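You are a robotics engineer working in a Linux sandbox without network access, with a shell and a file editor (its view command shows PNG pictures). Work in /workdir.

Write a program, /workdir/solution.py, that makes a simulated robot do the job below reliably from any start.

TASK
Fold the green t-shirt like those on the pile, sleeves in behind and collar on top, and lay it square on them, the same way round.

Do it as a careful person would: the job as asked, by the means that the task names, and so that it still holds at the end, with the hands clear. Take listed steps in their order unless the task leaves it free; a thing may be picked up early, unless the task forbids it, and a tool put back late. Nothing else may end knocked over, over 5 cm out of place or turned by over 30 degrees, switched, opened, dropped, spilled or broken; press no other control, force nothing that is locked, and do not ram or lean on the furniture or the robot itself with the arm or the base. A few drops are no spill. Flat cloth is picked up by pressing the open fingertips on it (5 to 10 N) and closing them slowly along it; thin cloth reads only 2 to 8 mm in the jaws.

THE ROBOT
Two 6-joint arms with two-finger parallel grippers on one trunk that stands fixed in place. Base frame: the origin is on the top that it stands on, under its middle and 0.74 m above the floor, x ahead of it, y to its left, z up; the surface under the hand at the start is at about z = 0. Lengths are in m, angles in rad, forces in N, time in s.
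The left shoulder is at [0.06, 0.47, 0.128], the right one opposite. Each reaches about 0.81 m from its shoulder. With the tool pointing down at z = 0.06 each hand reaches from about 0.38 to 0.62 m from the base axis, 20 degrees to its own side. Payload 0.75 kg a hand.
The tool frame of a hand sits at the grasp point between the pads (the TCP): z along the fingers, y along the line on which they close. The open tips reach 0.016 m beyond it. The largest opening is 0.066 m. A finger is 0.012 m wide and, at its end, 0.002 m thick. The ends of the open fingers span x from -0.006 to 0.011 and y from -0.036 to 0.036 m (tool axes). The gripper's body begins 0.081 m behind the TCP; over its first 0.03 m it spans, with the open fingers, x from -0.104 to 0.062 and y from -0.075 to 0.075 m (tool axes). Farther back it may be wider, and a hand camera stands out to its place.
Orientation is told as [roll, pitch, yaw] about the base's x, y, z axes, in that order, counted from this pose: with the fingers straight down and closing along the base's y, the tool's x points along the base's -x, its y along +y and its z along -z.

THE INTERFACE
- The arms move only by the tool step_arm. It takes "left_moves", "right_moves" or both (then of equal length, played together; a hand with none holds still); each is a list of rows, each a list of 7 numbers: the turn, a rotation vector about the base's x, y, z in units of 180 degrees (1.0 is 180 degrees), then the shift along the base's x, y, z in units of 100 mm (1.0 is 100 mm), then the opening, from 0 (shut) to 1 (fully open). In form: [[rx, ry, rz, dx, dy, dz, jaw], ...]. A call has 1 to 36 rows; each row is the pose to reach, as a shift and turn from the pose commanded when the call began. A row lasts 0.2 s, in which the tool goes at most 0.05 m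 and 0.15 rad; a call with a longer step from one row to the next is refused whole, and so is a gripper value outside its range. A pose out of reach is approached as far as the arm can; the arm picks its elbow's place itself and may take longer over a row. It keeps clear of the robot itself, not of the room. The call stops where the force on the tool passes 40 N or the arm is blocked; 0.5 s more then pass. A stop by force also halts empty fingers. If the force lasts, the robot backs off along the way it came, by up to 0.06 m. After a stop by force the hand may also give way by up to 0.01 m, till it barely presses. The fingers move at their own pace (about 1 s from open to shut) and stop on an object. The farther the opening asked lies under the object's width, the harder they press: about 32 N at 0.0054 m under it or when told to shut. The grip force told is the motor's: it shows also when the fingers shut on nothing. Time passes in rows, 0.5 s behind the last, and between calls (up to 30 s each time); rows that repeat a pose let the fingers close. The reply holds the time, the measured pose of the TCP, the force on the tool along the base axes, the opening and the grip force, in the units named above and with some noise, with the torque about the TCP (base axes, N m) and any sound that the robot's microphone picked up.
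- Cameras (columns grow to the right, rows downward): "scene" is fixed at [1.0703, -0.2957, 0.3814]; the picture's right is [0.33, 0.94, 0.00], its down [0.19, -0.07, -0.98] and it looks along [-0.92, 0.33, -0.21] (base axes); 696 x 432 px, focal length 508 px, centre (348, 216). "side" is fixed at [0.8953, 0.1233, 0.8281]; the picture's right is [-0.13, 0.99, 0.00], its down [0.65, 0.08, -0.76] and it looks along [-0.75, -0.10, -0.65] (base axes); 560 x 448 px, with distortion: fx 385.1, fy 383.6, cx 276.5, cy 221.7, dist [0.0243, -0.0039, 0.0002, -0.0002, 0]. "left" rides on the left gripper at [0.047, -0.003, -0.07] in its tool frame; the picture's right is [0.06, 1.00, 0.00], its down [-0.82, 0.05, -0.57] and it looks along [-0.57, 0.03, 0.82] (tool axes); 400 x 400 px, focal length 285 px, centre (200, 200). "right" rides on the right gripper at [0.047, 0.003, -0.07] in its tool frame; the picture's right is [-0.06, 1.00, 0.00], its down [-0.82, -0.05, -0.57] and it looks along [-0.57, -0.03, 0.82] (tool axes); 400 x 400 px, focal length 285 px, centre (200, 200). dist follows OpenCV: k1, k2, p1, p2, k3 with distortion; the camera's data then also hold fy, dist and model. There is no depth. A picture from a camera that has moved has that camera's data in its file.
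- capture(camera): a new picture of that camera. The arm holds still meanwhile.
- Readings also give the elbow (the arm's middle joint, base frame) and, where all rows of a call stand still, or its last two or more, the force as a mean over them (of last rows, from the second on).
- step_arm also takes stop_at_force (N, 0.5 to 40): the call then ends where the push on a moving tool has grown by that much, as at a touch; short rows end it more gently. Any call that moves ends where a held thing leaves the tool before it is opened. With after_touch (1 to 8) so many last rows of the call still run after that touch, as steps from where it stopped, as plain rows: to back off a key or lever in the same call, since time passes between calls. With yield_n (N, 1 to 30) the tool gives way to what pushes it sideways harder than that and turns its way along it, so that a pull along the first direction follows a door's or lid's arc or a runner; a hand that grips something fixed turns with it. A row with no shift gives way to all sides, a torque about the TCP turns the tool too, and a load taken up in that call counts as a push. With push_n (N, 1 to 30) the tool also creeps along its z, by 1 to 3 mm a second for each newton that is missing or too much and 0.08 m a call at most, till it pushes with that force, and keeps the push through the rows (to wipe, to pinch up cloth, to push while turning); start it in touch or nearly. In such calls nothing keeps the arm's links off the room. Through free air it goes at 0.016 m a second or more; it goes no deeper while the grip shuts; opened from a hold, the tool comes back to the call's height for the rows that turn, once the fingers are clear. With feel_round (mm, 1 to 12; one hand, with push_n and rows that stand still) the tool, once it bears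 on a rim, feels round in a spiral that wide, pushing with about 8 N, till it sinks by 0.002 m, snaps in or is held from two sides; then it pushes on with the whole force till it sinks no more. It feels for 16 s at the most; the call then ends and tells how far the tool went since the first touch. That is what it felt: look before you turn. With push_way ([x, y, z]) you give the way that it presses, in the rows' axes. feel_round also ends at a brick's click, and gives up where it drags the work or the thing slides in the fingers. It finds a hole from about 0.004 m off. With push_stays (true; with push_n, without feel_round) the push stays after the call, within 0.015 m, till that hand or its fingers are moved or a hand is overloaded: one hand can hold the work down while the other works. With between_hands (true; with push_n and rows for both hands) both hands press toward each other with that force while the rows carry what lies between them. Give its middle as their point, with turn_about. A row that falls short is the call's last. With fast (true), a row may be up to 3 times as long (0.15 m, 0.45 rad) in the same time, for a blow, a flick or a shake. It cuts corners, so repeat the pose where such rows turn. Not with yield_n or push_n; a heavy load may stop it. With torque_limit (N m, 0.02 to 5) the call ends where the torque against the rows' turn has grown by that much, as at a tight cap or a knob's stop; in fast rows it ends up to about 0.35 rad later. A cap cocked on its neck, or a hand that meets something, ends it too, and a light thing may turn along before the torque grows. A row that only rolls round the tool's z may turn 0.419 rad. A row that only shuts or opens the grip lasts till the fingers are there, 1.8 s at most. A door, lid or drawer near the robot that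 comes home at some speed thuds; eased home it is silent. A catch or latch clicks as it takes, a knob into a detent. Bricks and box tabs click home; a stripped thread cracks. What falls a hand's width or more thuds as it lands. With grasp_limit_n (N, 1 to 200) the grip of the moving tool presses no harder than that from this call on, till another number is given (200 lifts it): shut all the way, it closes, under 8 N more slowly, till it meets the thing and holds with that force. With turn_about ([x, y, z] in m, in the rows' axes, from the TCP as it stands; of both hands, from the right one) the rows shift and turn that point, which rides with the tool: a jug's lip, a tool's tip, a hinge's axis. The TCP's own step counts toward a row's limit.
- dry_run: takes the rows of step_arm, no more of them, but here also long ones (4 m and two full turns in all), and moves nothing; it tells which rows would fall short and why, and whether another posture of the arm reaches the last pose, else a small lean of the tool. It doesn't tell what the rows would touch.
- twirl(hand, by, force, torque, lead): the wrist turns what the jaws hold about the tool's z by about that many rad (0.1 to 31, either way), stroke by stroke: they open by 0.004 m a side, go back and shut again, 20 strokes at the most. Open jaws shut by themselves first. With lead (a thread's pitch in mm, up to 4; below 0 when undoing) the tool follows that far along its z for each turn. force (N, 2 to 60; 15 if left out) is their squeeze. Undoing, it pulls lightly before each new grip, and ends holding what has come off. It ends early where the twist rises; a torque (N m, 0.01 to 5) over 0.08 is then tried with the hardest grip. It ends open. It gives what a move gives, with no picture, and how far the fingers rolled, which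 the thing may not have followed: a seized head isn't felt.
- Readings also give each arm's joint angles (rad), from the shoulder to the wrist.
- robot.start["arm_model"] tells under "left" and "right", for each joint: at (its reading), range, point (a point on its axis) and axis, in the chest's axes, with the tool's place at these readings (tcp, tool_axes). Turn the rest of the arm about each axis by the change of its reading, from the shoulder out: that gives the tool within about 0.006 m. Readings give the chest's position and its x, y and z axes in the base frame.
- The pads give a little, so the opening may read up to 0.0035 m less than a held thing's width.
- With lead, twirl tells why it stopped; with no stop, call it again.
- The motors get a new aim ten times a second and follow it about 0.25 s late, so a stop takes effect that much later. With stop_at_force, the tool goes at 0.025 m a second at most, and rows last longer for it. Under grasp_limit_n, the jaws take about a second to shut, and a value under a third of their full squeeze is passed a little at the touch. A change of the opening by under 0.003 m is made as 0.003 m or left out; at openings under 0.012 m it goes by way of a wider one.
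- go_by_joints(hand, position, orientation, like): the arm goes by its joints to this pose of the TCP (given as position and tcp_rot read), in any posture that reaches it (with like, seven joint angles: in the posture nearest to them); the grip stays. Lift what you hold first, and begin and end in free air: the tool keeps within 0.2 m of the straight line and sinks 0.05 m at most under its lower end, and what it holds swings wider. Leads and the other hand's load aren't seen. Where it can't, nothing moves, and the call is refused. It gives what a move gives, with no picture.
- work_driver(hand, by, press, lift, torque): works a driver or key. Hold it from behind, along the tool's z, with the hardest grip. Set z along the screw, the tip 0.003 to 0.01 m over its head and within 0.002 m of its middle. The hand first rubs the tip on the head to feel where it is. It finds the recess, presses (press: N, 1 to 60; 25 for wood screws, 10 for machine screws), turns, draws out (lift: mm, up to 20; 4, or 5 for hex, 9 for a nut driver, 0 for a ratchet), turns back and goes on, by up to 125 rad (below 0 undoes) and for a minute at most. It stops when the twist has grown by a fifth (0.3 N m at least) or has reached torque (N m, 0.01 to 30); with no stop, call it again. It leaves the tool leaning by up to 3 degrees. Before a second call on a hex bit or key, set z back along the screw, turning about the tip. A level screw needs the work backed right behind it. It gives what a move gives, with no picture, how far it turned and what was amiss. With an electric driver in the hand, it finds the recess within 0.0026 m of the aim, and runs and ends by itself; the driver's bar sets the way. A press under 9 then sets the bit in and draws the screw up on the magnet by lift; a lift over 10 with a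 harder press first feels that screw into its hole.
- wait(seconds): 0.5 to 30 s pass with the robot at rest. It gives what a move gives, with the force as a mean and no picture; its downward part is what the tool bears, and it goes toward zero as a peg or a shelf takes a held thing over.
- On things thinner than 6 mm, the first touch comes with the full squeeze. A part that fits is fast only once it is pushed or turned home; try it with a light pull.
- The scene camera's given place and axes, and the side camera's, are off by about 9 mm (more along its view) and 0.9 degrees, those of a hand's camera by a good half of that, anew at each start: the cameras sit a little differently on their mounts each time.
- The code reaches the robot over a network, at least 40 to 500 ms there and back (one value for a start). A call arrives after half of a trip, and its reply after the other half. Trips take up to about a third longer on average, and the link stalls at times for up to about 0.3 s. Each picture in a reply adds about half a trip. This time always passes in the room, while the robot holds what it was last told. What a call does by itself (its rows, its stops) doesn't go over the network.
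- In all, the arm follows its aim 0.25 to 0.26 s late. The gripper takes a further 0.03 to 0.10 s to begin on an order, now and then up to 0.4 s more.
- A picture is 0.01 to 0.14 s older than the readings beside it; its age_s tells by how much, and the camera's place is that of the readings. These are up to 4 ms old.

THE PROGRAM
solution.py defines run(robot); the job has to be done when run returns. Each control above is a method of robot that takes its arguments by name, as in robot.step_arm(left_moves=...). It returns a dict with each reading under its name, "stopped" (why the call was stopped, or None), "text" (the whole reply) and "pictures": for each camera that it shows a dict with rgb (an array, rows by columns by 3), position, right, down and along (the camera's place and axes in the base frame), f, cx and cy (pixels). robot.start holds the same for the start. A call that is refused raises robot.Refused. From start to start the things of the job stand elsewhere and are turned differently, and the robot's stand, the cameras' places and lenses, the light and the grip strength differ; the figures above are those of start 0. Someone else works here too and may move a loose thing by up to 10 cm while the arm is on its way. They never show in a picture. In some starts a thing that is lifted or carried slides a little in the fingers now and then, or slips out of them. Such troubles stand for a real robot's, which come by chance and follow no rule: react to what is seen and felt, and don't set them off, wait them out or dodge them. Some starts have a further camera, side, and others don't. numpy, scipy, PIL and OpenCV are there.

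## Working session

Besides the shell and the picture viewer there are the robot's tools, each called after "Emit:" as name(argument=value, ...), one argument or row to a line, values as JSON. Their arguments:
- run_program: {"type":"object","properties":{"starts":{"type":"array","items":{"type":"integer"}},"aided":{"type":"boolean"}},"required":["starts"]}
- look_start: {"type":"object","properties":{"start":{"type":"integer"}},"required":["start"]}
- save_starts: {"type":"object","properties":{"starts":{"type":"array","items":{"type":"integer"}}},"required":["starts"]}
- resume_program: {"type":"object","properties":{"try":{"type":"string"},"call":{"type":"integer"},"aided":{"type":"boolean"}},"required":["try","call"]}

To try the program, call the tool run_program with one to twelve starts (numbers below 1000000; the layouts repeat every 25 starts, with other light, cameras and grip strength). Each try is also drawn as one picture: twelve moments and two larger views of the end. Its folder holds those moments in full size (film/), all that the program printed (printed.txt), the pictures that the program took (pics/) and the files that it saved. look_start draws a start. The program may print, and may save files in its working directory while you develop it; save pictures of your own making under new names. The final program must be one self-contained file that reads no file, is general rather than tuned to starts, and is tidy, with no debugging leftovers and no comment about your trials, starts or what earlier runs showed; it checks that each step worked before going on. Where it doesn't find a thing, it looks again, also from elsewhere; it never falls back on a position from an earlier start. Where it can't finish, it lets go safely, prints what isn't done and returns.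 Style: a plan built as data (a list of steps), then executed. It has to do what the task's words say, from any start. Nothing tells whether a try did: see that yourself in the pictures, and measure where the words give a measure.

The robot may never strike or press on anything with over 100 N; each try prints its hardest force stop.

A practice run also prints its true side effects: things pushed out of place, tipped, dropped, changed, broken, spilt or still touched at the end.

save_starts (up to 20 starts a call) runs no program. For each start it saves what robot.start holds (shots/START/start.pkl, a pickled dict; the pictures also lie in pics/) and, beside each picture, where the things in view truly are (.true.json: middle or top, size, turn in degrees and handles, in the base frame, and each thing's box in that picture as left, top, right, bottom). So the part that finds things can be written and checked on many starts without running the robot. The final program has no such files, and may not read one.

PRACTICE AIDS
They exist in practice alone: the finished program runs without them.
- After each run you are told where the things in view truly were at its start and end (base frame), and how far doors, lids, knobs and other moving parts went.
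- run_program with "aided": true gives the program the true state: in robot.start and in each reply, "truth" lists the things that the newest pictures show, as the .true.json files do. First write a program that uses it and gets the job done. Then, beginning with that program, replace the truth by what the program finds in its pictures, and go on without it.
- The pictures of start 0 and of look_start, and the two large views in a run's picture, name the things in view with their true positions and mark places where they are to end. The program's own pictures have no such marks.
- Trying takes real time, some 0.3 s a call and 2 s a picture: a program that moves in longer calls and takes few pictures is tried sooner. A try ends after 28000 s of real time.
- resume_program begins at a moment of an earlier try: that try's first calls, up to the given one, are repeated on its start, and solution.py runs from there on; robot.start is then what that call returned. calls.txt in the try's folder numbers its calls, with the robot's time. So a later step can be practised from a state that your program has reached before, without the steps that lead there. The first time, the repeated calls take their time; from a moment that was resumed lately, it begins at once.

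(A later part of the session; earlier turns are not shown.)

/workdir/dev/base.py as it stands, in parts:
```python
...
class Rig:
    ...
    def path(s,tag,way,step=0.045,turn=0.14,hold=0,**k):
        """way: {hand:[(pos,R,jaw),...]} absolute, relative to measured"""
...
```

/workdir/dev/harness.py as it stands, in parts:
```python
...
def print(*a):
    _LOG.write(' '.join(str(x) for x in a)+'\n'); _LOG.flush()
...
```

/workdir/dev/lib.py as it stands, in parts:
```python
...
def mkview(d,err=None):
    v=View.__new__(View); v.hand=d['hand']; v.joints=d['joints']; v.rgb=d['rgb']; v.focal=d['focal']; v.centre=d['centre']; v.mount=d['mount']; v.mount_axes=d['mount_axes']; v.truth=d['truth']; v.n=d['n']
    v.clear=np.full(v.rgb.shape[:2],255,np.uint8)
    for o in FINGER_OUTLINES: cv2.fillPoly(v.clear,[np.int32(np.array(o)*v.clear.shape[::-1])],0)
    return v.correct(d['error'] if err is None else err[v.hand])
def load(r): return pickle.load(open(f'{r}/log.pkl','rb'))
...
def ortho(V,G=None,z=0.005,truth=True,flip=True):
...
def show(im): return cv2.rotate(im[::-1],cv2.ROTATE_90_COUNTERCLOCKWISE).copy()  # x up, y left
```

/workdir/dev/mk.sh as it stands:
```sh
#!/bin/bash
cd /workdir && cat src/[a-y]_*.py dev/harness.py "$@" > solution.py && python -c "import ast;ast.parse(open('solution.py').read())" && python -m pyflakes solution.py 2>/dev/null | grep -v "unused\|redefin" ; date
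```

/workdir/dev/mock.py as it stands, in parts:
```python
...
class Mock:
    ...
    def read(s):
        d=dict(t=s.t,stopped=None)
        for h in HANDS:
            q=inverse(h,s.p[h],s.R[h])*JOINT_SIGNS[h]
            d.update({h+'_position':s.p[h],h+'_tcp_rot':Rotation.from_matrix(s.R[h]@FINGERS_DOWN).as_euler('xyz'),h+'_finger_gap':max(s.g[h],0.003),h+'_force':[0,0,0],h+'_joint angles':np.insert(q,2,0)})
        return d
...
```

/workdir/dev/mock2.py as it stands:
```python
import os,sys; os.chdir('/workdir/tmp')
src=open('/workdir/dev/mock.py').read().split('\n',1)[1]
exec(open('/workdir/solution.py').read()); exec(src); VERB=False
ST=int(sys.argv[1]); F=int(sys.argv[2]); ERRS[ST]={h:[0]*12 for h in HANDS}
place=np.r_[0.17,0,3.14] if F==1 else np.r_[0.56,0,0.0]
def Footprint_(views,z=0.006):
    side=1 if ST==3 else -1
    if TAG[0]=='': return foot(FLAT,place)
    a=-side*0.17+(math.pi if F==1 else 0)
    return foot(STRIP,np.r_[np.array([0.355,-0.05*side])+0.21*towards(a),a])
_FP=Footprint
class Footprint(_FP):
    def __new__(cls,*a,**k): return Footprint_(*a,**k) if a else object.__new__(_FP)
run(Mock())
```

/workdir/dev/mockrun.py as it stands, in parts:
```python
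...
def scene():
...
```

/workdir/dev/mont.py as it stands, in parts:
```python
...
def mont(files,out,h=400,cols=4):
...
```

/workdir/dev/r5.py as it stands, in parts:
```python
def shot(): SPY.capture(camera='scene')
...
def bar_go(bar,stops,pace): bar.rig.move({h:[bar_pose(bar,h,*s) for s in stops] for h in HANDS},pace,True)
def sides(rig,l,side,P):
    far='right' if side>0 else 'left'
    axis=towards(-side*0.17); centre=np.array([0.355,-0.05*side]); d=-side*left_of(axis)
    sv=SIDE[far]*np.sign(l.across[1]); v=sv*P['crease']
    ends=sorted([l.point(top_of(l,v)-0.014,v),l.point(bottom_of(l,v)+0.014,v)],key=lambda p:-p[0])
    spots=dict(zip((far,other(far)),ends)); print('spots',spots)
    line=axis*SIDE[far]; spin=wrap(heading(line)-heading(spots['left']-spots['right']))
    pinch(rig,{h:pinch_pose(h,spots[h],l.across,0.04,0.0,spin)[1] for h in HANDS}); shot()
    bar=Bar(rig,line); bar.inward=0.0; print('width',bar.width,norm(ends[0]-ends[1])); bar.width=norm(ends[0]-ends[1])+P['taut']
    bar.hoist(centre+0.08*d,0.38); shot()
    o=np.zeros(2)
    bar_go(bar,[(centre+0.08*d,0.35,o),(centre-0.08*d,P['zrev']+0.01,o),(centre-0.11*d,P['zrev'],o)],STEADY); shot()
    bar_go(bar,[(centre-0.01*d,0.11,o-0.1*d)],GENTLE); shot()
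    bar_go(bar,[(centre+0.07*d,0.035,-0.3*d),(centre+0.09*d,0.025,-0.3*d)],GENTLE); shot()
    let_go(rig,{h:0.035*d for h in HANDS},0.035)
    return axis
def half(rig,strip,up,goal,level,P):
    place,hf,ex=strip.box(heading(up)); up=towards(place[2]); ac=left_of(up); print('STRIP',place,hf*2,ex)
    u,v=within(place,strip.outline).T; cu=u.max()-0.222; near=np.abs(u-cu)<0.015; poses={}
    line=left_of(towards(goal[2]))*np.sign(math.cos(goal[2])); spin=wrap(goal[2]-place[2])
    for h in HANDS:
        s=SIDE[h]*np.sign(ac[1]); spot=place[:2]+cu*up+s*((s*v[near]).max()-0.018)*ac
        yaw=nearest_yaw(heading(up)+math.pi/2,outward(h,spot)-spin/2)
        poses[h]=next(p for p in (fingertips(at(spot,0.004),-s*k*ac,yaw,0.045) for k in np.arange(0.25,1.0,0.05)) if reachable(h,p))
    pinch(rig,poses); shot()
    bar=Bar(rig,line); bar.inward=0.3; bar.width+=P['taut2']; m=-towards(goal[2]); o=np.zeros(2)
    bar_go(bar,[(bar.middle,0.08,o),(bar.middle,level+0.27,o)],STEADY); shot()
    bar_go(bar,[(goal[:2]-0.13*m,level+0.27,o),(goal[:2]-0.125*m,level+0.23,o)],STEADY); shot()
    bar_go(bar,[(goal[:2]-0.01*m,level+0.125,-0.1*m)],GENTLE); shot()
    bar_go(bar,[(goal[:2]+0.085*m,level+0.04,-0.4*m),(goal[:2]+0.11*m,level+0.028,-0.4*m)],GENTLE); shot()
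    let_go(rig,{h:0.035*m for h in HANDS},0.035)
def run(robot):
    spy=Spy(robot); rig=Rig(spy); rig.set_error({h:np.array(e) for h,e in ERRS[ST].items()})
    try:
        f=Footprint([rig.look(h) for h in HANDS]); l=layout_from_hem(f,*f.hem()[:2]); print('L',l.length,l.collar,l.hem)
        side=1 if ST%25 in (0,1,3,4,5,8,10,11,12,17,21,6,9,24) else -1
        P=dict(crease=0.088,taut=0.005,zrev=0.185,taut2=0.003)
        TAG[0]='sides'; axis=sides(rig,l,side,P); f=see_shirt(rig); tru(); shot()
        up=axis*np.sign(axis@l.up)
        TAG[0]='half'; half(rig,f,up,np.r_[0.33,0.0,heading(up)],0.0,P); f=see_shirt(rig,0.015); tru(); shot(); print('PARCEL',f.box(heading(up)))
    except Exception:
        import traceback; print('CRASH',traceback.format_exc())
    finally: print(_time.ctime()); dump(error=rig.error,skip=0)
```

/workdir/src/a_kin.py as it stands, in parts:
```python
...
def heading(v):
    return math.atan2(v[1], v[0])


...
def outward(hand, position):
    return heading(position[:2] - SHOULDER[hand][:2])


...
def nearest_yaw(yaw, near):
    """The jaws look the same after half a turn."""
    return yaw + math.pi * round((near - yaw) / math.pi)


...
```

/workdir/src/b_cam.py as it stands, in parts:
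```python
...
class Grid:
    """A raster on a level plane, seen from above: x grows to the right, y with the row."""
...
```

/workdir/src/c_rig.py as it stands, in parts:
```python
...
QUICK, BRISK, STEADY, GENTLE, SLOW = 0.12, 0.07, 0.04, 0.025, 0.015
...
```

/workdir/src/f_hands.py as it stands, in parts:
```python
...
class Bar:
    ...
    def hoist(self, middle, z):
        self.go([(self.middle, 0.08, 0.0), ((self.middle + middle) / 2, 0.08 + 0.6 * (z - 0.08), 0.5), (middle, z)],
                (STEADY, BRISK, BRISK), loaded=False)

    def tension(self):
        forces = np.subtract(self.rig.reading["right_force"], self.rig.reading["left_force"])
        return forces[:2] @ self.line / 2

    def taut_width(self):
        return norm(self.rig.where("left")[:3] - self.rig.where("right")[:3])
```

```bash
cd /workdir && grep -v "off(mm)" runs/020_start94/log.txt | cut -c1-250; grep -v "off(mm)" runs/021_start3/log.txt | cut -c1-250 | tail -22; cat dev/pics.py; ls runs/020_start94/pics
```

```text
L 0.3997379725351596 [0.203 0.01 ] [0.601 0.051]
spots {'left': array([0.596, 0.139]), 'right': array([0.222, 0.1  ])}
  #3 [837s t=306.5] rows=15 {'fast': True} | l [0.5801, 0.1389, 0.05] F[1.1, -0.3, 1.5] gap 0.0389 | r [0.2148, 0.0923, 0.0551] F[-0.5, -3.6, 0.2] gap 0.0392
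  #4 [840s t=308.0] rows=3 {} | l [0.5822, 0.139, 0.0191] F[0.3, -1.5, 3.8] gap 0.0389 | r [0.2164, 0.0969, 0.0231] F[-0.1, 2.4, 1.7] gap 0.0392
  #5 [870s t=314.7] rows=5 {'push_n': 7} | l [0.5877, 0.1427, 0.0189] F[-3.6, 1.7, 8.9] gap 0.0038 | r [0.2205, 0.0975, 0.0217] F[-0.1, -1.3, 6.9] gap 0.004
width 0.3760296844780745 0.37618755919720026
  #7 [885s t=317.7] rows=7 {'fast': True} | l [0.5268, 0.1524, 0.3509] F[0.3, -1.1, -1.6] gap 0.003 | r [0.1538, 0.1009, 0.3529] F[0.7, 1.1, -0.2] gap 0.0037
  #9 [899s t=320.8] rows=8 {} | l [0.5517, -0.0207, 0.1764] F[-5.9, 5.9, -1.3] gap 0.0029 | r [0.1908, -0.0954, 0.1899] F[2.0, 4.0, 0.4] gap 0.0036
  #11 [916s t=323.9] rows=7 {} | l [0.5328, 0.0742, 0.1107] F[-4.3, 2.5, -1.0] gap 0.0028 | r [0.1709, -0.0034, 0.1191] F[-0.8, -6.3, -1.5] gap 0.0035
  #13 [936s t=327.0] rows=8 {} | l [0.516, 0.1665, 0.0231] F[6.2, -3.3, 1.7] gap 0.0031 | r [0.1539, 0.095, 0.032] F[-0.8, -8.5, -0.6] gap 0.0036
  #15 [949s t=329.1] rows=1 {} | l [0.5152, 0.1646, 0.0258] F[2.7, -3.0, 2.4] gap 0.0344 | r [0.1523, 0.0968, 0.0321] F[-0.3, -1.4, 0.2] gap 0.0346
  #16 [958s t=330.6] rows=3 {} | l [0.511, 0.2048, 0.034] F[5.3, -2.7, -1.6] gap 0.0351 | r [0.1455, 0.1288, 0.0358] F[0.6, -4.0, -1.7] gap 0.0346
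  #17 [961s t=332.2] rows=3 {} | l [0.509, 0.2041, 0.12] F[0.8, -0.5, -2.6] gap 0.0351 | r [0.1471, 0.1328, 0.1161] F[-0.8, -0.6, -3.0] gap 0.0346
  #18 [965s t=336.0] rows=14 {'fast': True} | l [0.3329, 0.1619, 0.4932] F[-3.4, 3.0, -6.2] gap 0.0641 | r [0.3421, -0.1684, 0.5001] F[-2.0, -3.0, -6.0] gap 0.0655
   TRUTH [[0.546, 0.101, 0.002], [0.544, 0.053, 0.002], [0.251, 0.082, 0.001], [0.222, 0.001, 0.014]] [0.146, 0.012, 0.014] 0.46 0.039
STRIP [ 0.347  0.049 -2.989] [0.413 0.165] 0.008247432291372675
  #22 [972s t=340.5] rows=11 {'fast': True} | l [0.3421, 0.1163, 0.2051] F[0.5, 1.7, -1.9] gap 0.0451 | r [0.3682, -0.0513, 0.2015] F[2.7, 2.3, -0.9] gap 0.0451
      TEXT ['stopped in row 9 (left hand): the force on the tool passed its limit at 40 N (the readings are from after the stop) (hand on the other arm); the comma']
      ENDED 9
  #23 [974s t=342.4] rows=5 {} | l [0.3531, 0.1194, 0.0704] F[-2.2, 17.1, 2.8] gap 0.0451 | r [0.3846, -0.0456, 0.0691] F[0.9, -16.2, 0.2] gap 0.0451
  #24 [976s t=344.0] rows=3 {} | l [0.3547, 0.1206, 0.0326] F[2.1, 6.0, 1.8] gap 0.0451 | r [0.3878, -0.0467, 0.0321] F[3.8, -6.8, 1.7] gap 0.0451
  #25 [988s t=346.5] rows=5 {'push_n': 7} | l [0.3528, 0.1211, 0.0254] F[-1.8, 20.3, -0.1] gap 0.0 | r [0.3871, -0.0467, 0.0253] F[-0.7, -23.4, 4.0] gap 0.0
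CRASH Traceback (most recent call last):
  File "solution.py", line 1503, in run
    TAG[0]='half'; half(rig,f,up,np.r_[0.33,0.0,heading(up)],0.0,P); f=see_shirt(rig,0.015); tru(); shot(); print('PARCEL',f.box(heading(up)))
                   ~~~~^^^^^^^^^^^^^^^^^^^^^^^^^^^^^^^^^^^^^^^^^^^^
  File "solution.py", line 1488, in half
    pinch(rig,poses); shot()
    ~~~~~^^^^^^^^^^^
  File "solution.py", line 746, in pinch
    raise Miss("the fingers shut on nothing")
<run_path>.Miss: the fingers shut on nothing

Thu Dec 24 19:30:25 2026
  #13 [651s t=249.3] rows=8 {} | l [0.1398, -0.0962, 0.0214] F[-0.9, 8.1, 0.3] gap 0.0025 | r [0.5167, -0.1851, 0.0161] F[5.3, 3.5, 0.6] gap 0.0034
  #15 [661s t=251.3] rows=1 {} | l [0.1383, -0.0981, 0.0207] F[0.7, 2.4, 1.7] gap 0.0353 | r [0.5163, -0.1853, 0.0159] F[3.8, 2.0, -0.1] gap 0.0344
  #16 [666s t=252.7] rows=3 {} | l [0.1341, -0.1293, 0.0187] F[1.0, -6.8, -0.1] gap 0.0355 | r [0.5122, -0.2212, 0.0288] F[5.9, 2.3, -1.3] gap 0.0346
  #17 [671s t=254.4] rows=3 {} | l [0.1334, -0.1344, 0.106] F[0.2, 0.8, -2.3] gap 0.0353 | r [0.5127, -0.2222, 0.1137] F[0.7, -0.3, -2.4] gap 0.0346
  #18 [674s t=258.1] rows=14 {'fast': True} | l [0.3379, 0.1536, 0.4942] F[-2.5, 3.0, -3.6] gap 0.0659 | r [0.3462, -0.1774, 0.4907] F[-3.0, -3.4, -7.1] gap 0.0638
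   TRUTH [[0.131, -0.086, 0.002], [0.188, -0.017, 0.002], [0.471, -0.14, 0.008], [0.472, -0.034, 0.005]] [0.556, -0.118, 0.002] 0.45 0.03
STRIP [ 0.361 -0.071 -0.153] [0.423 0.16 ] 0.011828837087885097
  #22 [678s t=263.0] rows=11 {'fast': True} | l [0.3789, 0.0155, 0.0588] F[1.7, 10.2, -1.0] gap 0.0443 | r [0.3555, -0.158, 0.0628] F[-0.1, -9.1, 2.5] gap 0.045
  #23 [680s t=264.4] rows=3 {} | l [0.3815, 0.0169, 0.0221] F[1.7, 15.6, -0.6] gap 0.0443 | r [0.3557, -0.156, 0.0257] F[-1.6, -15.9, 6.0] gap 0.045
  #24 [706s t=271.1] rows=5 {'push_n': 7} | l [0.3861, 0.0159, 0.02] F[1.4, 13.9, 5.6] gap 0.0 | r [0.3525, -0.1552, 0.0221] F[-1.3, -15.2, 6.2] gap 0.0
CRASH Traceback (most recent call last):
  File "solution.py", line 1503, in run
    TAG[0]='half'; half(rig,f,up,np.r_[0.33,0.0,heading(up)],0.0,P); f=see_shirt(rig,0.015); tru(); shot(); print('PARCEL',f.box(heading(up)))
                   ~~~~^^^^^^^^^^^^^^^^^^^^^^^^^^^^^^^^^^^^^^^^^^^^
  File "solution.py", line 1488, in half
    pinch(rig,poses); shot()
    ~~~~~^^^^^^^^^^^
  File "solution.py", line 746, in pinch
    raise Miss("the fingers shut on nothing")
<run_path>.Miss: the fingers shut on nothing

Thu Dec 24 19:43:57 2026
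exec(open('/workdir/dev/lib.py').read())
r=sys.argv[1]; skip=int(sys.argv[2]); size=int(sys.argv[3]); crop=eval(sys.argv[4]) if len(sys.argv)>4 else None
fs=[f for f in sorted(glob.glob(f'/workdir/runs/{r}/pics/*.png')) if not os.path.basename(f).startswith('000')][skip:]
ims=[]
for f in fs:
    im=cv2.imread(f)
    if 'scene' in f and crop: im=im[crop[0]:crop[1],crop[2]:crop[3]]
    ims.append(im)
mont(ims,'/workdir/tmp/a.jpg',size,1600//size)
172_right.json
172_right.png
173_left.json
173_left.png
174_right.json
174_right.png
179_scene.json
179_scene.png
181_scene.json
181_scene.png
183_scene.json
183_scene.png
185_scene.json
185_scene.png
187_scene.json
187_scene.png
192_left.json
192_left.png
193_right.json
193_right.png
194_scene.json
194_scene.png
```

```bash
cd /workdir && python - <<'E'
exec(open('/workdir/dev/lib.py').read())
ims=[]
for r in ('020_start94','021_start3'):
    for f in sorted(glob.glob(f'runs/{r}/pics/*scene.png')): ims.append(cv2.resize(cv2.imread(f)[0:432,60:560],(400,400)))
    d=load('runs/'+r); V=[mkview(v) for v in d['views']]
    for g in (V[:2],V[2:4]): ims.append(show(ortho(g,Grid((0.04,-0.32),(0.68,0.32),0.0015))[0]))
mont(ims,'tmp/a.jpg',440,4)
E
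```

```text
(no output)
```

View /workdir/tmp/a.jpg

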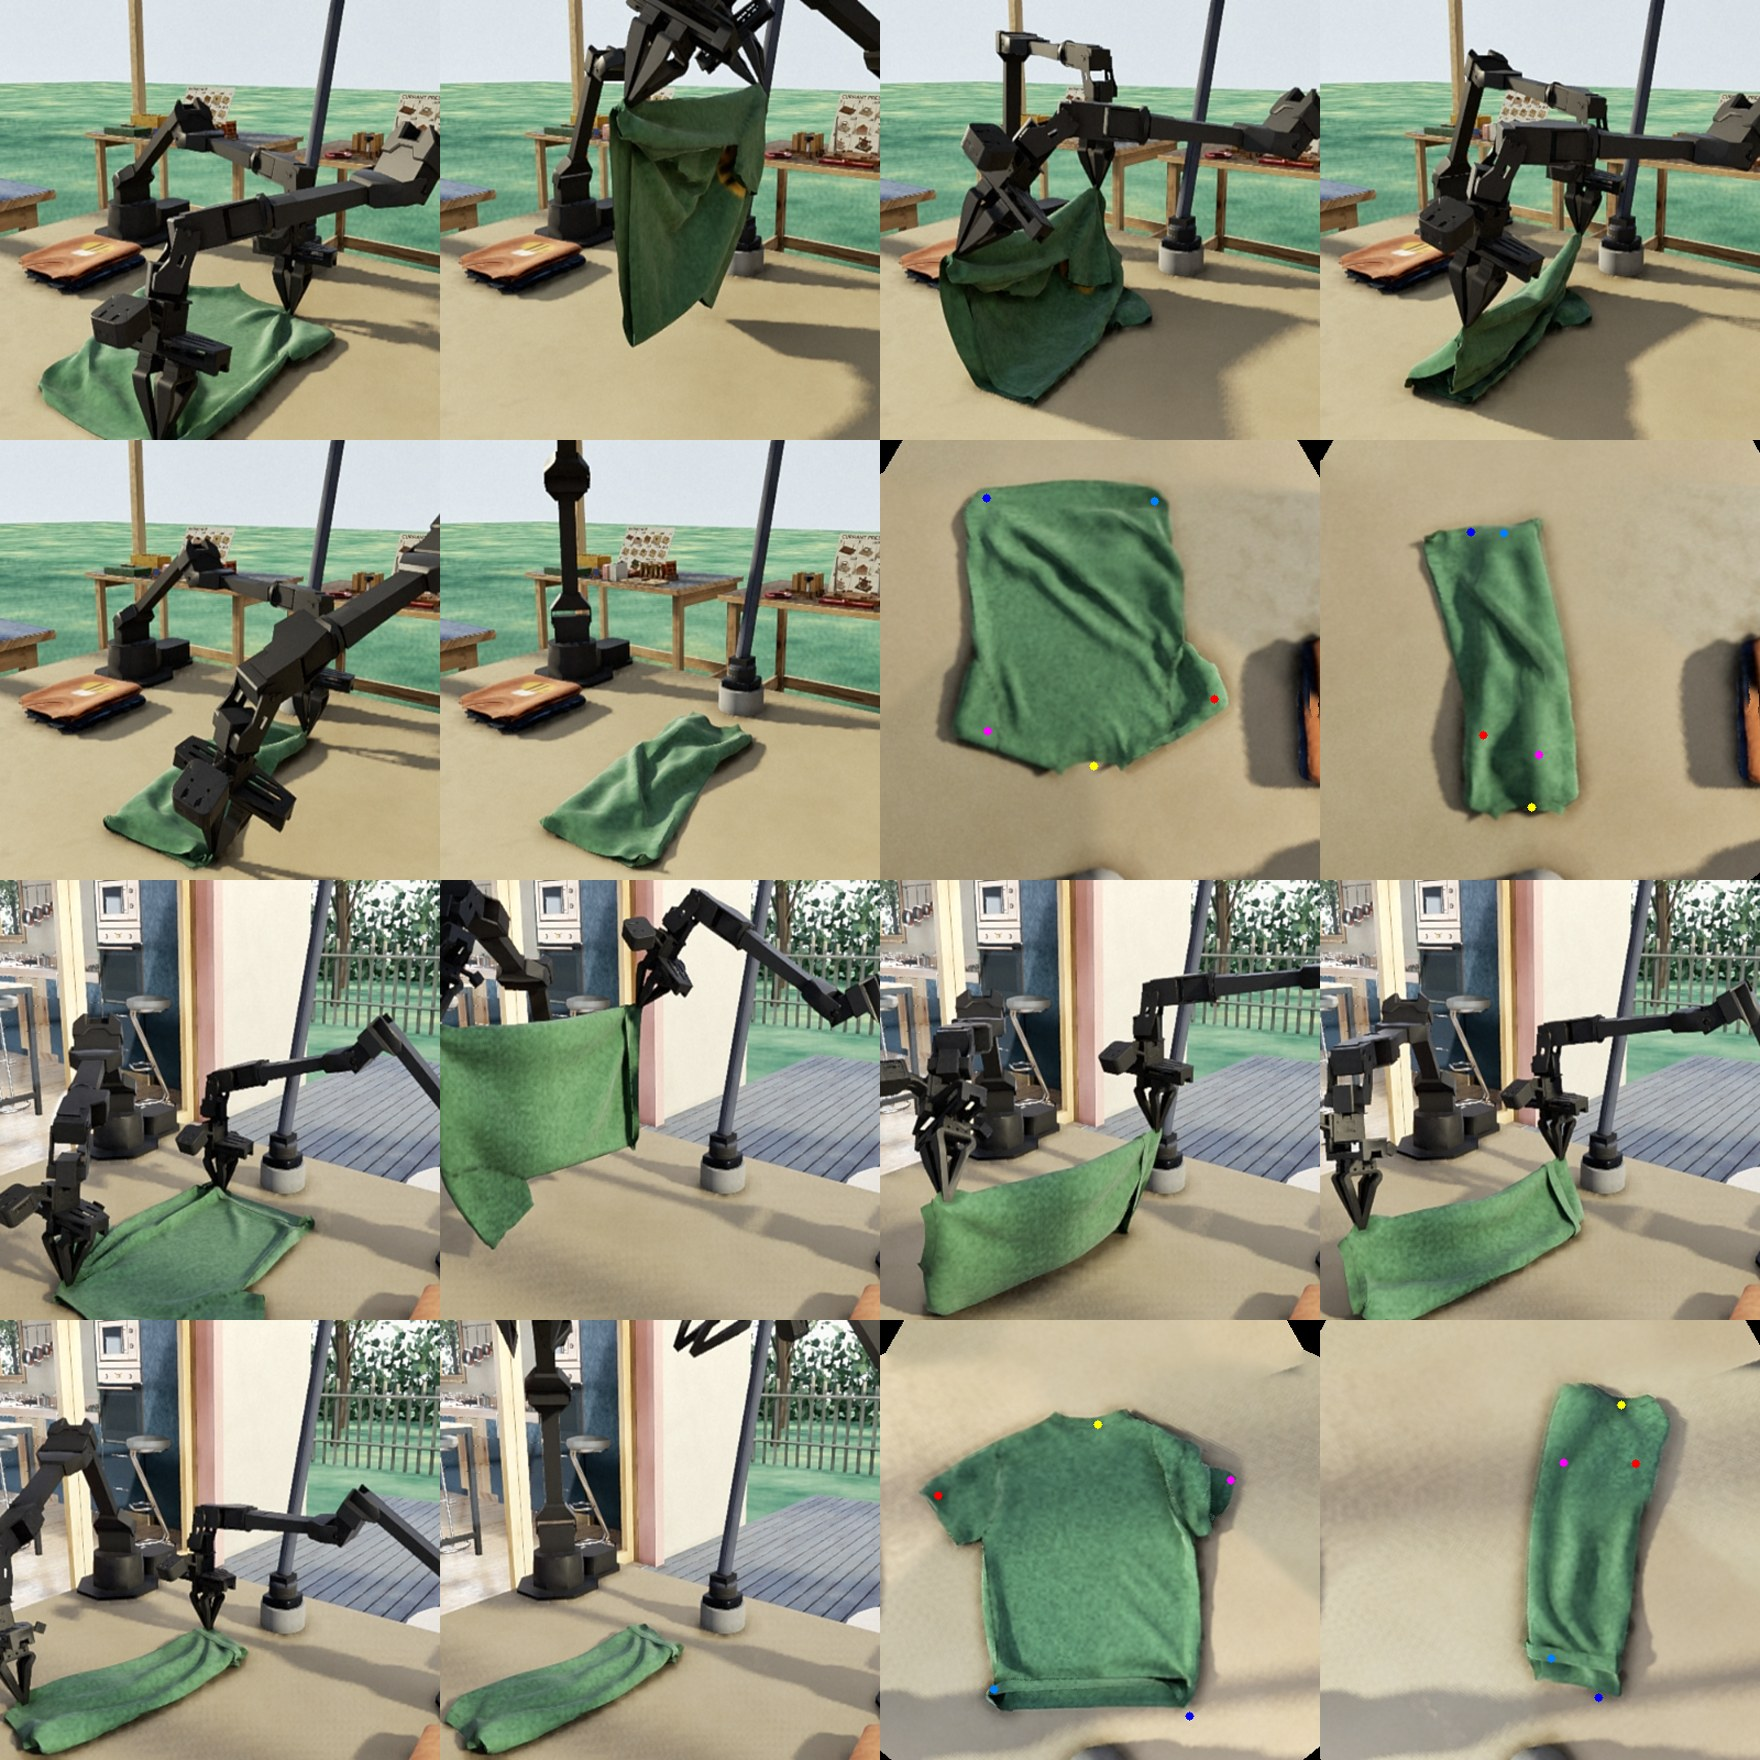

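```bash
cd /workdir && python - <<'E'
p='dev/r5.py'; s=open(p).read()
s=s.replace("""    bar.hoist(centre+0.08*d,0.38); shot()
    o=np.zeros(2)
""","""    bar.hoist(centre+0.04*d,0.38); shot()
    o=np.zeros(2); w0=bar.width
    for k in range(4):
        bar.width+=0.006; bar_go(bar,[(centre+0.04*d,0.38,o)],STEADY); print('TENSION',bar.width-w0,bar.taut_width()-w0,bar.tension())
    shot(); bar.width=w0+0.012
""")
s=s.replace("yaw=nearest_yaw(heading(up)+math.pi/2,outward(h,spot)-spin/2)","yaw=heading(s*ac)")
s=s.replace("P=dict(crease=0.088,taut=0.005,zrev=0.185,taut2=0.003)","P=dict(crease=0.095,taut=0.005,zrev=0.205,taut2=0.008)")
s=s.replace("(centre-0.08*d,P['zrev']+0.01,o),(centre-0.11*d,P['zrev'],o)","(centre-0.07*d,P['zrev']+0.01,o),(centre-0.105*d,P['zrev'],o)")
s=s.replace("(centre-0.01*d,0.11,o-0.1*d)","(centre-0.0*d,0.125,o-0.1*d)").replace("(centre+0.07*d,0.035,-0.3*d),(centre+0.09*d,0.025,-0.3*d)","(centre+0.085*d,0.04,-0.3*d),(centre+0.11*d,0.025,-0.3*d)")
open(p,'w').write(s)
E
dev/mk.sh dev/err.py dev/r5.py; python dev/mock2.py 94 1; grep -v "^  #" tmp/log.txt | sed 's/\[ *-\?0\. *-\?0\. *-\?0\.\] aim//g' | cut -c1-200 | tail -16
cat > dev/rv.py <<'E'
exec(open('/workdir/dev/lib.py').read())
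ims=[]; size=int(sys.argv[1])
for r in sys.argv[2:]:
    r=glob.glob(f'/workdir/runs/{int(r):03d}_*')[0]
    d=load(r); items=[]
    sc=[e['n'] for e in d['rec'] if e['call']=='capture' and e['args'].get('camera') in('scene','side')]
    fs=[f for f in sorted(glob.glob(f'{r}/pics/*.png'),key=lambda f:int(os.path.basename(f).split('_')[0])) if 'scene' in f or 'side' in f][-len(sc):] if sc else []
    for n,f in zip(sc,fs):
        im=cv2.imread(f); items.append((n,cv2.resize(im[0:432,80:620] if 'scene' in f else im[100:440,100:500],(400,400))))
    V=d['views']
    for a,b in zip(V,V[1:]):
        if b['n']-a['n']==1: items.append((b['n'],show(ortho([mkview(a),mkview(b)],Grid((0.04,-0.32),(0.68,0.32),0.0015),z=0.05 if b['tag']=='stack' else 0.008)[0])))
    for n,im in sorted(items,key=lambda x:x[0]): cv2.putText(im,str(n),(5,28),0,1.0,(0,0,255),2); ims.append(im)
mont(ims,'/workdir/tmp/a.jpg',size,1760//size)
E
```

```text
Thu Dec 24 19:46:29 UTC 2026
       off(mm) l  [ 0.524  0.226  0.13   0.051 -0.296  0.17   0.035] r  [0.137 0.16  0.13  0.135 0.349 0.17  0.035]
       off(mm) l  [ 0.343  0.163  0.487  0.527 -0.528 -3.714  0.066] r  [ 0.343 -0.163  0.487  0.527  0.528  3.714  0.066]
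STRIP [ 0.359  0.051 -2.972] [0.415 0.191] 0.0066589767897103636
       off(mm) l  [ 0.353  0.133  0.055  0.042 -0.246  1.741  0.045] r  [ 0.38  -0.028  0.055 -0.042  0.246 -1.401  0.045]
       off(mm) l  [ 0.353  0.133  0.024  0.042 -0.246  1.741  0.045] r  [ 0.38  -0.028  0.024 -0.042  0.246 -1.401  0.045]
       off(mm) l  [ 0.353  0.133  0.024  0.042 -0.246  1.741  0.   ] r  [ 0.38  -0.028  0.024 -0.042  0.246 -1.401  0.   ]
       off(mm) l  [ 0.352  0.137  0.27   0.051 -0.296  1.741  0.   ] r  [ 0.381 -0.032  0.27  -0.021  0.336 -1.401  0.   ]
       off(mm) l  [ 0.192  0.063  0.23   0.051 -0.296  1.741  0.   ] r  [ 0.221 -0.106  0.23  -0.051  0.296 -1.401  0.   ]
       off(mm) l  [ 0.306  0.083  0.125 -0.048 -0.313  1.741  0.   ] r  [ 0.335 -0.086  0.125 -0.149  0.279 -1.401  0.   ]
       off(mm) l  [ 0.424  0.103  0.028 -0.343 -0.363  1.741  0.   ] r  [ 0.453 -0.066  0.028 -0.41   0.264 -1.401  0.   ]
       off(mm) l  [ 0.424  0.103  0.028 -0.343 -0.363  1.741  0.035] r  [ 0.453 -0.066  0.028 -0.41   0.264 -1.401  0.035]
       off(mm) l  [ 0.458  0.109  0.043 -0.343 -0.363  1.741  0.035] r  [ 0.487 -0.06   0.043 -0.287  0.382 -1.401  0.035]
       off(mm) l  [ 0.458  0.109  0.13  -0.343 -0.363  1.741  0.035] r  [ 0.487 -0.06   0.13  -0.208  0.458 -1.401  0.035]
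       off(mm) l  [ 0.343  0.163  0.487  0.527 -0.528 -3.714  0.066] r  [ 0.343 -0.163  0.487  0.527  0.528  3.714  0.066]
PARCEL (array([ 0.359,  0.051, -2.972]), array([0.207, 0.096]), np.float64(0.0066589767897103636))
Thu Dec 24 19:46:30 2026
```

Emit:
resume_program(
  try="019_start94",
  call=142,
  aided=true,
)

```text
start 94: the program ran to its end; ended at 381 s after 45 calls; force stops 0; side effects: none; picture: runs/022_start94/film.png
truly, at the start (base frame, m): green t-shirt middle [0.35, 0.258, 0.029], its own corners (two of the hem, then the upper outer ends) [[0.302, 0.248, 0.001], [0.35, 0.245, 0.001], [0.402, 0.179, 0.002], [0.332, 0.36, 0.005]], the middle of its top edge [0.402, 0.28, 0.002], 22% lying open; folded t-shirt middle [0.293, -0.383, 0.031], turned -89.0 degrees; folded t-shirt middle [0.291, -0.38, 0.01], turned -91.0 degrees
truly, at the end (base frame, m): green t-shirt middle [0.332, -0.011, 0.016], its own corners (two of the hem, then the upper outer ends) [[0.238, 0.049, 0.003], [0.309, -0.11, 0.002], [0.292, -0.06, 0.007], [0.276, -0.015, 0.012]], the middle of its top edge [0.238, -0.004, 0.005], 32% lying open
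```

```bash
cd /workdir; grep -v "off(mm)" runs/022_start94/log.txt | cut -c1-200; python dev/rv.py 350 22
```

```text
L 0.39873696832460753 [0.204 0.012] [0.601 0.047]
spots {'left': array([0.594, 0.142]), 'right': array([0.226, 0.109])}
  #3 [5s t=306.6] rows=15 {'fast': True} | l [0.5781, 0.1424, 0.0467] F[-7.4, 4.7, -1.0] gap 0.0389 | r [0.2173, 0.1025, 0.056] F[-1.1, -7.8, -0.9] gap 0.0392
  #4 [9s t=308.1] rows=3 {} | l [0.581, 0.1412, 0.0204] F[0.3, -0.7, 2.2] gap 0.0389 | r [0.2181, 0.1063, 0.0261] F[-0.5, 1.0, 0.8] gap 0.0392
  #5 [43s t=314.8] rows=5 {'push_n': 7} | l [0.5874, 0.1452, 0.0191] F[6.1, -3.1, 8.5] gap 0.0029 | r [0.2238, 0.108, 0.0241] F[1.0, 3.2, 9.1] gap 0.0034
width 0.3715648571713498 0.3698061023390388
  #7 [62s t=317.9] rows=8 {'fast': True} | l [0.5285, 0.1102, 0.3547] F[1.8, -0.8, -1.0] gap 0.0027 | r [0.1644, 0.0592, 0.3536] F[0.6, 0.2, -0.9] gap 0.0033
  #9 [69s t=319.7] rows=1 {} | l [0.5297, 0.1155, 0.3717] F[-2.8, 0.3, -3.5] gap 0.0027 | r [0.1642, 0.0549, 0.3695] F[0.8, 0.8, -1.6] gap 0.0033
TENSION 0.006000000000000005 0.002515012885148493 1.8163481677039581
  #10 [73s t=321.0] rows=1 {} | l [0.5323, 0.1148, 0.3715] F[5.6, -5.0, 3.9] gap 0.0027 | r [0.163, 0.0537, 0.3711] F[0.2, -2.5, -3.8] gap 0.0033
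TENSION 0.01200000000000001 0.00629638163001961 -2.449600934322069
  #11 [76s t=322.2] rows=1 {} | l [0.534, 0.1136, 0.3708] F[4.0, -4.5, 3.8] gap 0.0027 | r [0.1614, 0.054, 0.3713] F[0.9, 0.1, -1.4] gap 0.0033
TENSION 0.018000000000000016 0.009284036311791866 -1.1385369858557284
  #12 [79s t=323.3] rows=1 {} | l [0.5366, 0.1138, 0.3683] F[3.3, -4.0, 3.9] gap 0.0027 | r [0.1609, 0.0537, 0.3715] F[1.2, 2.2, 0.3] gap 0.0033
TENSION 0.02400000000000002 0.012354045160134386 -0.5103987231473509
  #14 [93s t=326.8] rows=10 {} | l [0.5529, -0.017, 0.2027] F[-4.1, 4.3, -1.1] gap 0.0027 | r [0.1851, -0.0905, 0.207] F[1.9, 6.2, 1.7] gap 0.0031
  #16 [103s t=329.9] rows=8 {} | l [0.5341, 0.0835, 0.1286] F[-6.8, 4.6, -1.9] gap 0.0027 | r [0.1669, 0.0091, 0.1315] F[-1.1, -7.0, -2.2] gap 0.0031
  #18 [120s t=333.3] rows=8 {} | l [0.5136, 0.1902, 0.0252] F[5.1, -2.8, 1.1] gap 0.0028 | r [0.1483, 0.1165, 0.032] F[-0.9, -6.2, -0.4] gap 0.0031
  #20 [130s t=335.4] rows=1 {} | l [0.5142, 0.1906, 0.0257] F[5.4, -3.8, 0.2] gap 0.0344 | r [0.1457, 0.1171, 0.0309] F[0.5, 1.1, 1.1] gap 0.035
  #21 [137s t=336.9] rows=3 {} | l [0.5104, 0.2268, 0.0385] F[4.4, -2.8, -1.1] gap 0.0348 | r [0.1386, 0.1495, 0.0363] F[-1.2, -2.5, 0.0] gap 0.0351
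  #22 [141s t=338.4] rows=3 {} | l [0.5101, 0.226, 0.1243] F[1.5, -0.4, -1.4] gap 0.0348 | r [0.1396, 0.1511, 0.1105] F[0.3, 1.1, -2.3] gap 0.0351
  #23 [144s t=342.2] rows=14 {'fast': True} | l [0.3351, 0.161, 0.4954] F[-1.6, 3.6, -5.1] gap 0.0641 | r [0.3437, -0.1701, 0.5005] F[-2.7, -3.4, -6.1] gap 0.064
   TRUTH [[0.527, 0.159, 0.009], [0.541, 0.066, 0.002], [0.271, 0.056, 0.001], [0.219, 0.0, 0.019]] [0.145, 0.034, 0.002] 0.53 0.03
STRIP [ 0.347  0.068 -2.945] [0.413 0.19 ] 0.011469685988399425
  #27 [150s t=349.0] rows=20 {'fast': True} | l [0.3272, 0.144, 0.0677] F[-0.2, -0.2, 1.2] gap 0.0446 | r [0.3663, -0.0203, 0.0642] F[0.6, 0.6, 1.1] gap 0.045
  #28 [153s t=350.5] rows=3 {} | l [0.3294, 0.1437, 0.031] F[0.1, -1.1, 1.2] gap 0.0446 | r [0.3648, -0.0207, 0.0289] F[1.7, 0.9, 1.4] gap 0.045
  #29 [185s t=356.8] rows=5 {'push_n': 7} | l [0.3317, 0.1391, 0.0214] F[-1.3, 1.7, 8.8] gap 0.0034 | r [0.3662, -0.0145, 0.0158] F[-0.1, 0.6, 7.1] gap 0.0024
  #31 [202s t=360.0] rows=8 {} | l [0.3286, 0.1414, 0.2574] F[-0.4, 0.9, -2.3] gap 0.0033 | r [0.3644, -0.0206, 0.2572] F[-5.9, -6.6, -4.0] gap 0.0023
  #33 [216s t=363.1] rows=8 {} | l [0.1839, 0.0624, 0.2255] F[-0.5, -0.2, 1.2] gap 0.0033 | r [0.2213, -0.106, 0.2196] F[2.6, 3.7, 2.1] gap 0.0023
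  #35 [233s t=366.0] rows=7 {} | l [0.2972, 0.083, 0.1197] F[-3.4, 2.5, 0.0] gap 0.0033 | r [0.3265, -0.0901, 0.1146] F[-3.1, -3.0, -0.7] gap 0.0023
  #37 [253s t=369.3] rows=9 {} | l [0.4145, 0.0959, 0.0297] F[-5.3, 2.7, 2.1] gap 0.0035 | r [0.4409, -0.0672, 0.0172] F[-6.8, -4.8, 0.4] gap 0.0024
  #39 [266s t=371.6] rows=1 {} | l [0.4106, 0.0951, 0.032] F[-7.8, 6.1, 12.9] gap 0.0313 | r [0.4407, -0.0675, 0.0177] F[-1.1, -2.9, 6.6] gap 0.0338
  #40 [273s t=373.1] rows=3 {} | l [0.4506, 0.1041, 0.0426] F[-5.2, 3.2, 0.6] gap 0.0345 | r [0.4765, -0.064, 0.0193] F[-3.0, -2.5, -1.4] gap 0.0354
  #41 [275s t=374.6] rows=3 {} | l [0.4526, 0.1048, 0.112] F[1.3, -0.4, -2.1] gap 0.0345 | r [0.478, -0.0605, 0.0952] F[-0.2, 1.3, -2.0] gap 0.0354
  #42 [279s t=379.4] rows=19 {'fast': True} | l [0.3402, 0.1575, 0.4855] F[-0.4, 2.1, -4.0] gap 0.066 | r [0.3496, -0.162, 0.4854] F[-1.0, -1.1, -3.3] gap 0.066
   TRUTH [[0.238, 0.049, 0.003], [0.309, -0.11, 0.002], [0.292, -0.06, 0.007], [0.276, -0.015, 0.012]] [0.238, -0.004, 0.005] 0.32 0.044
PARCEL (array([ 0.336, -0.004, -2.954]), array([0.103, 0.118]), np.float64(0.011398264855591173))
Thu Dec 24 19:51:37 2026
```

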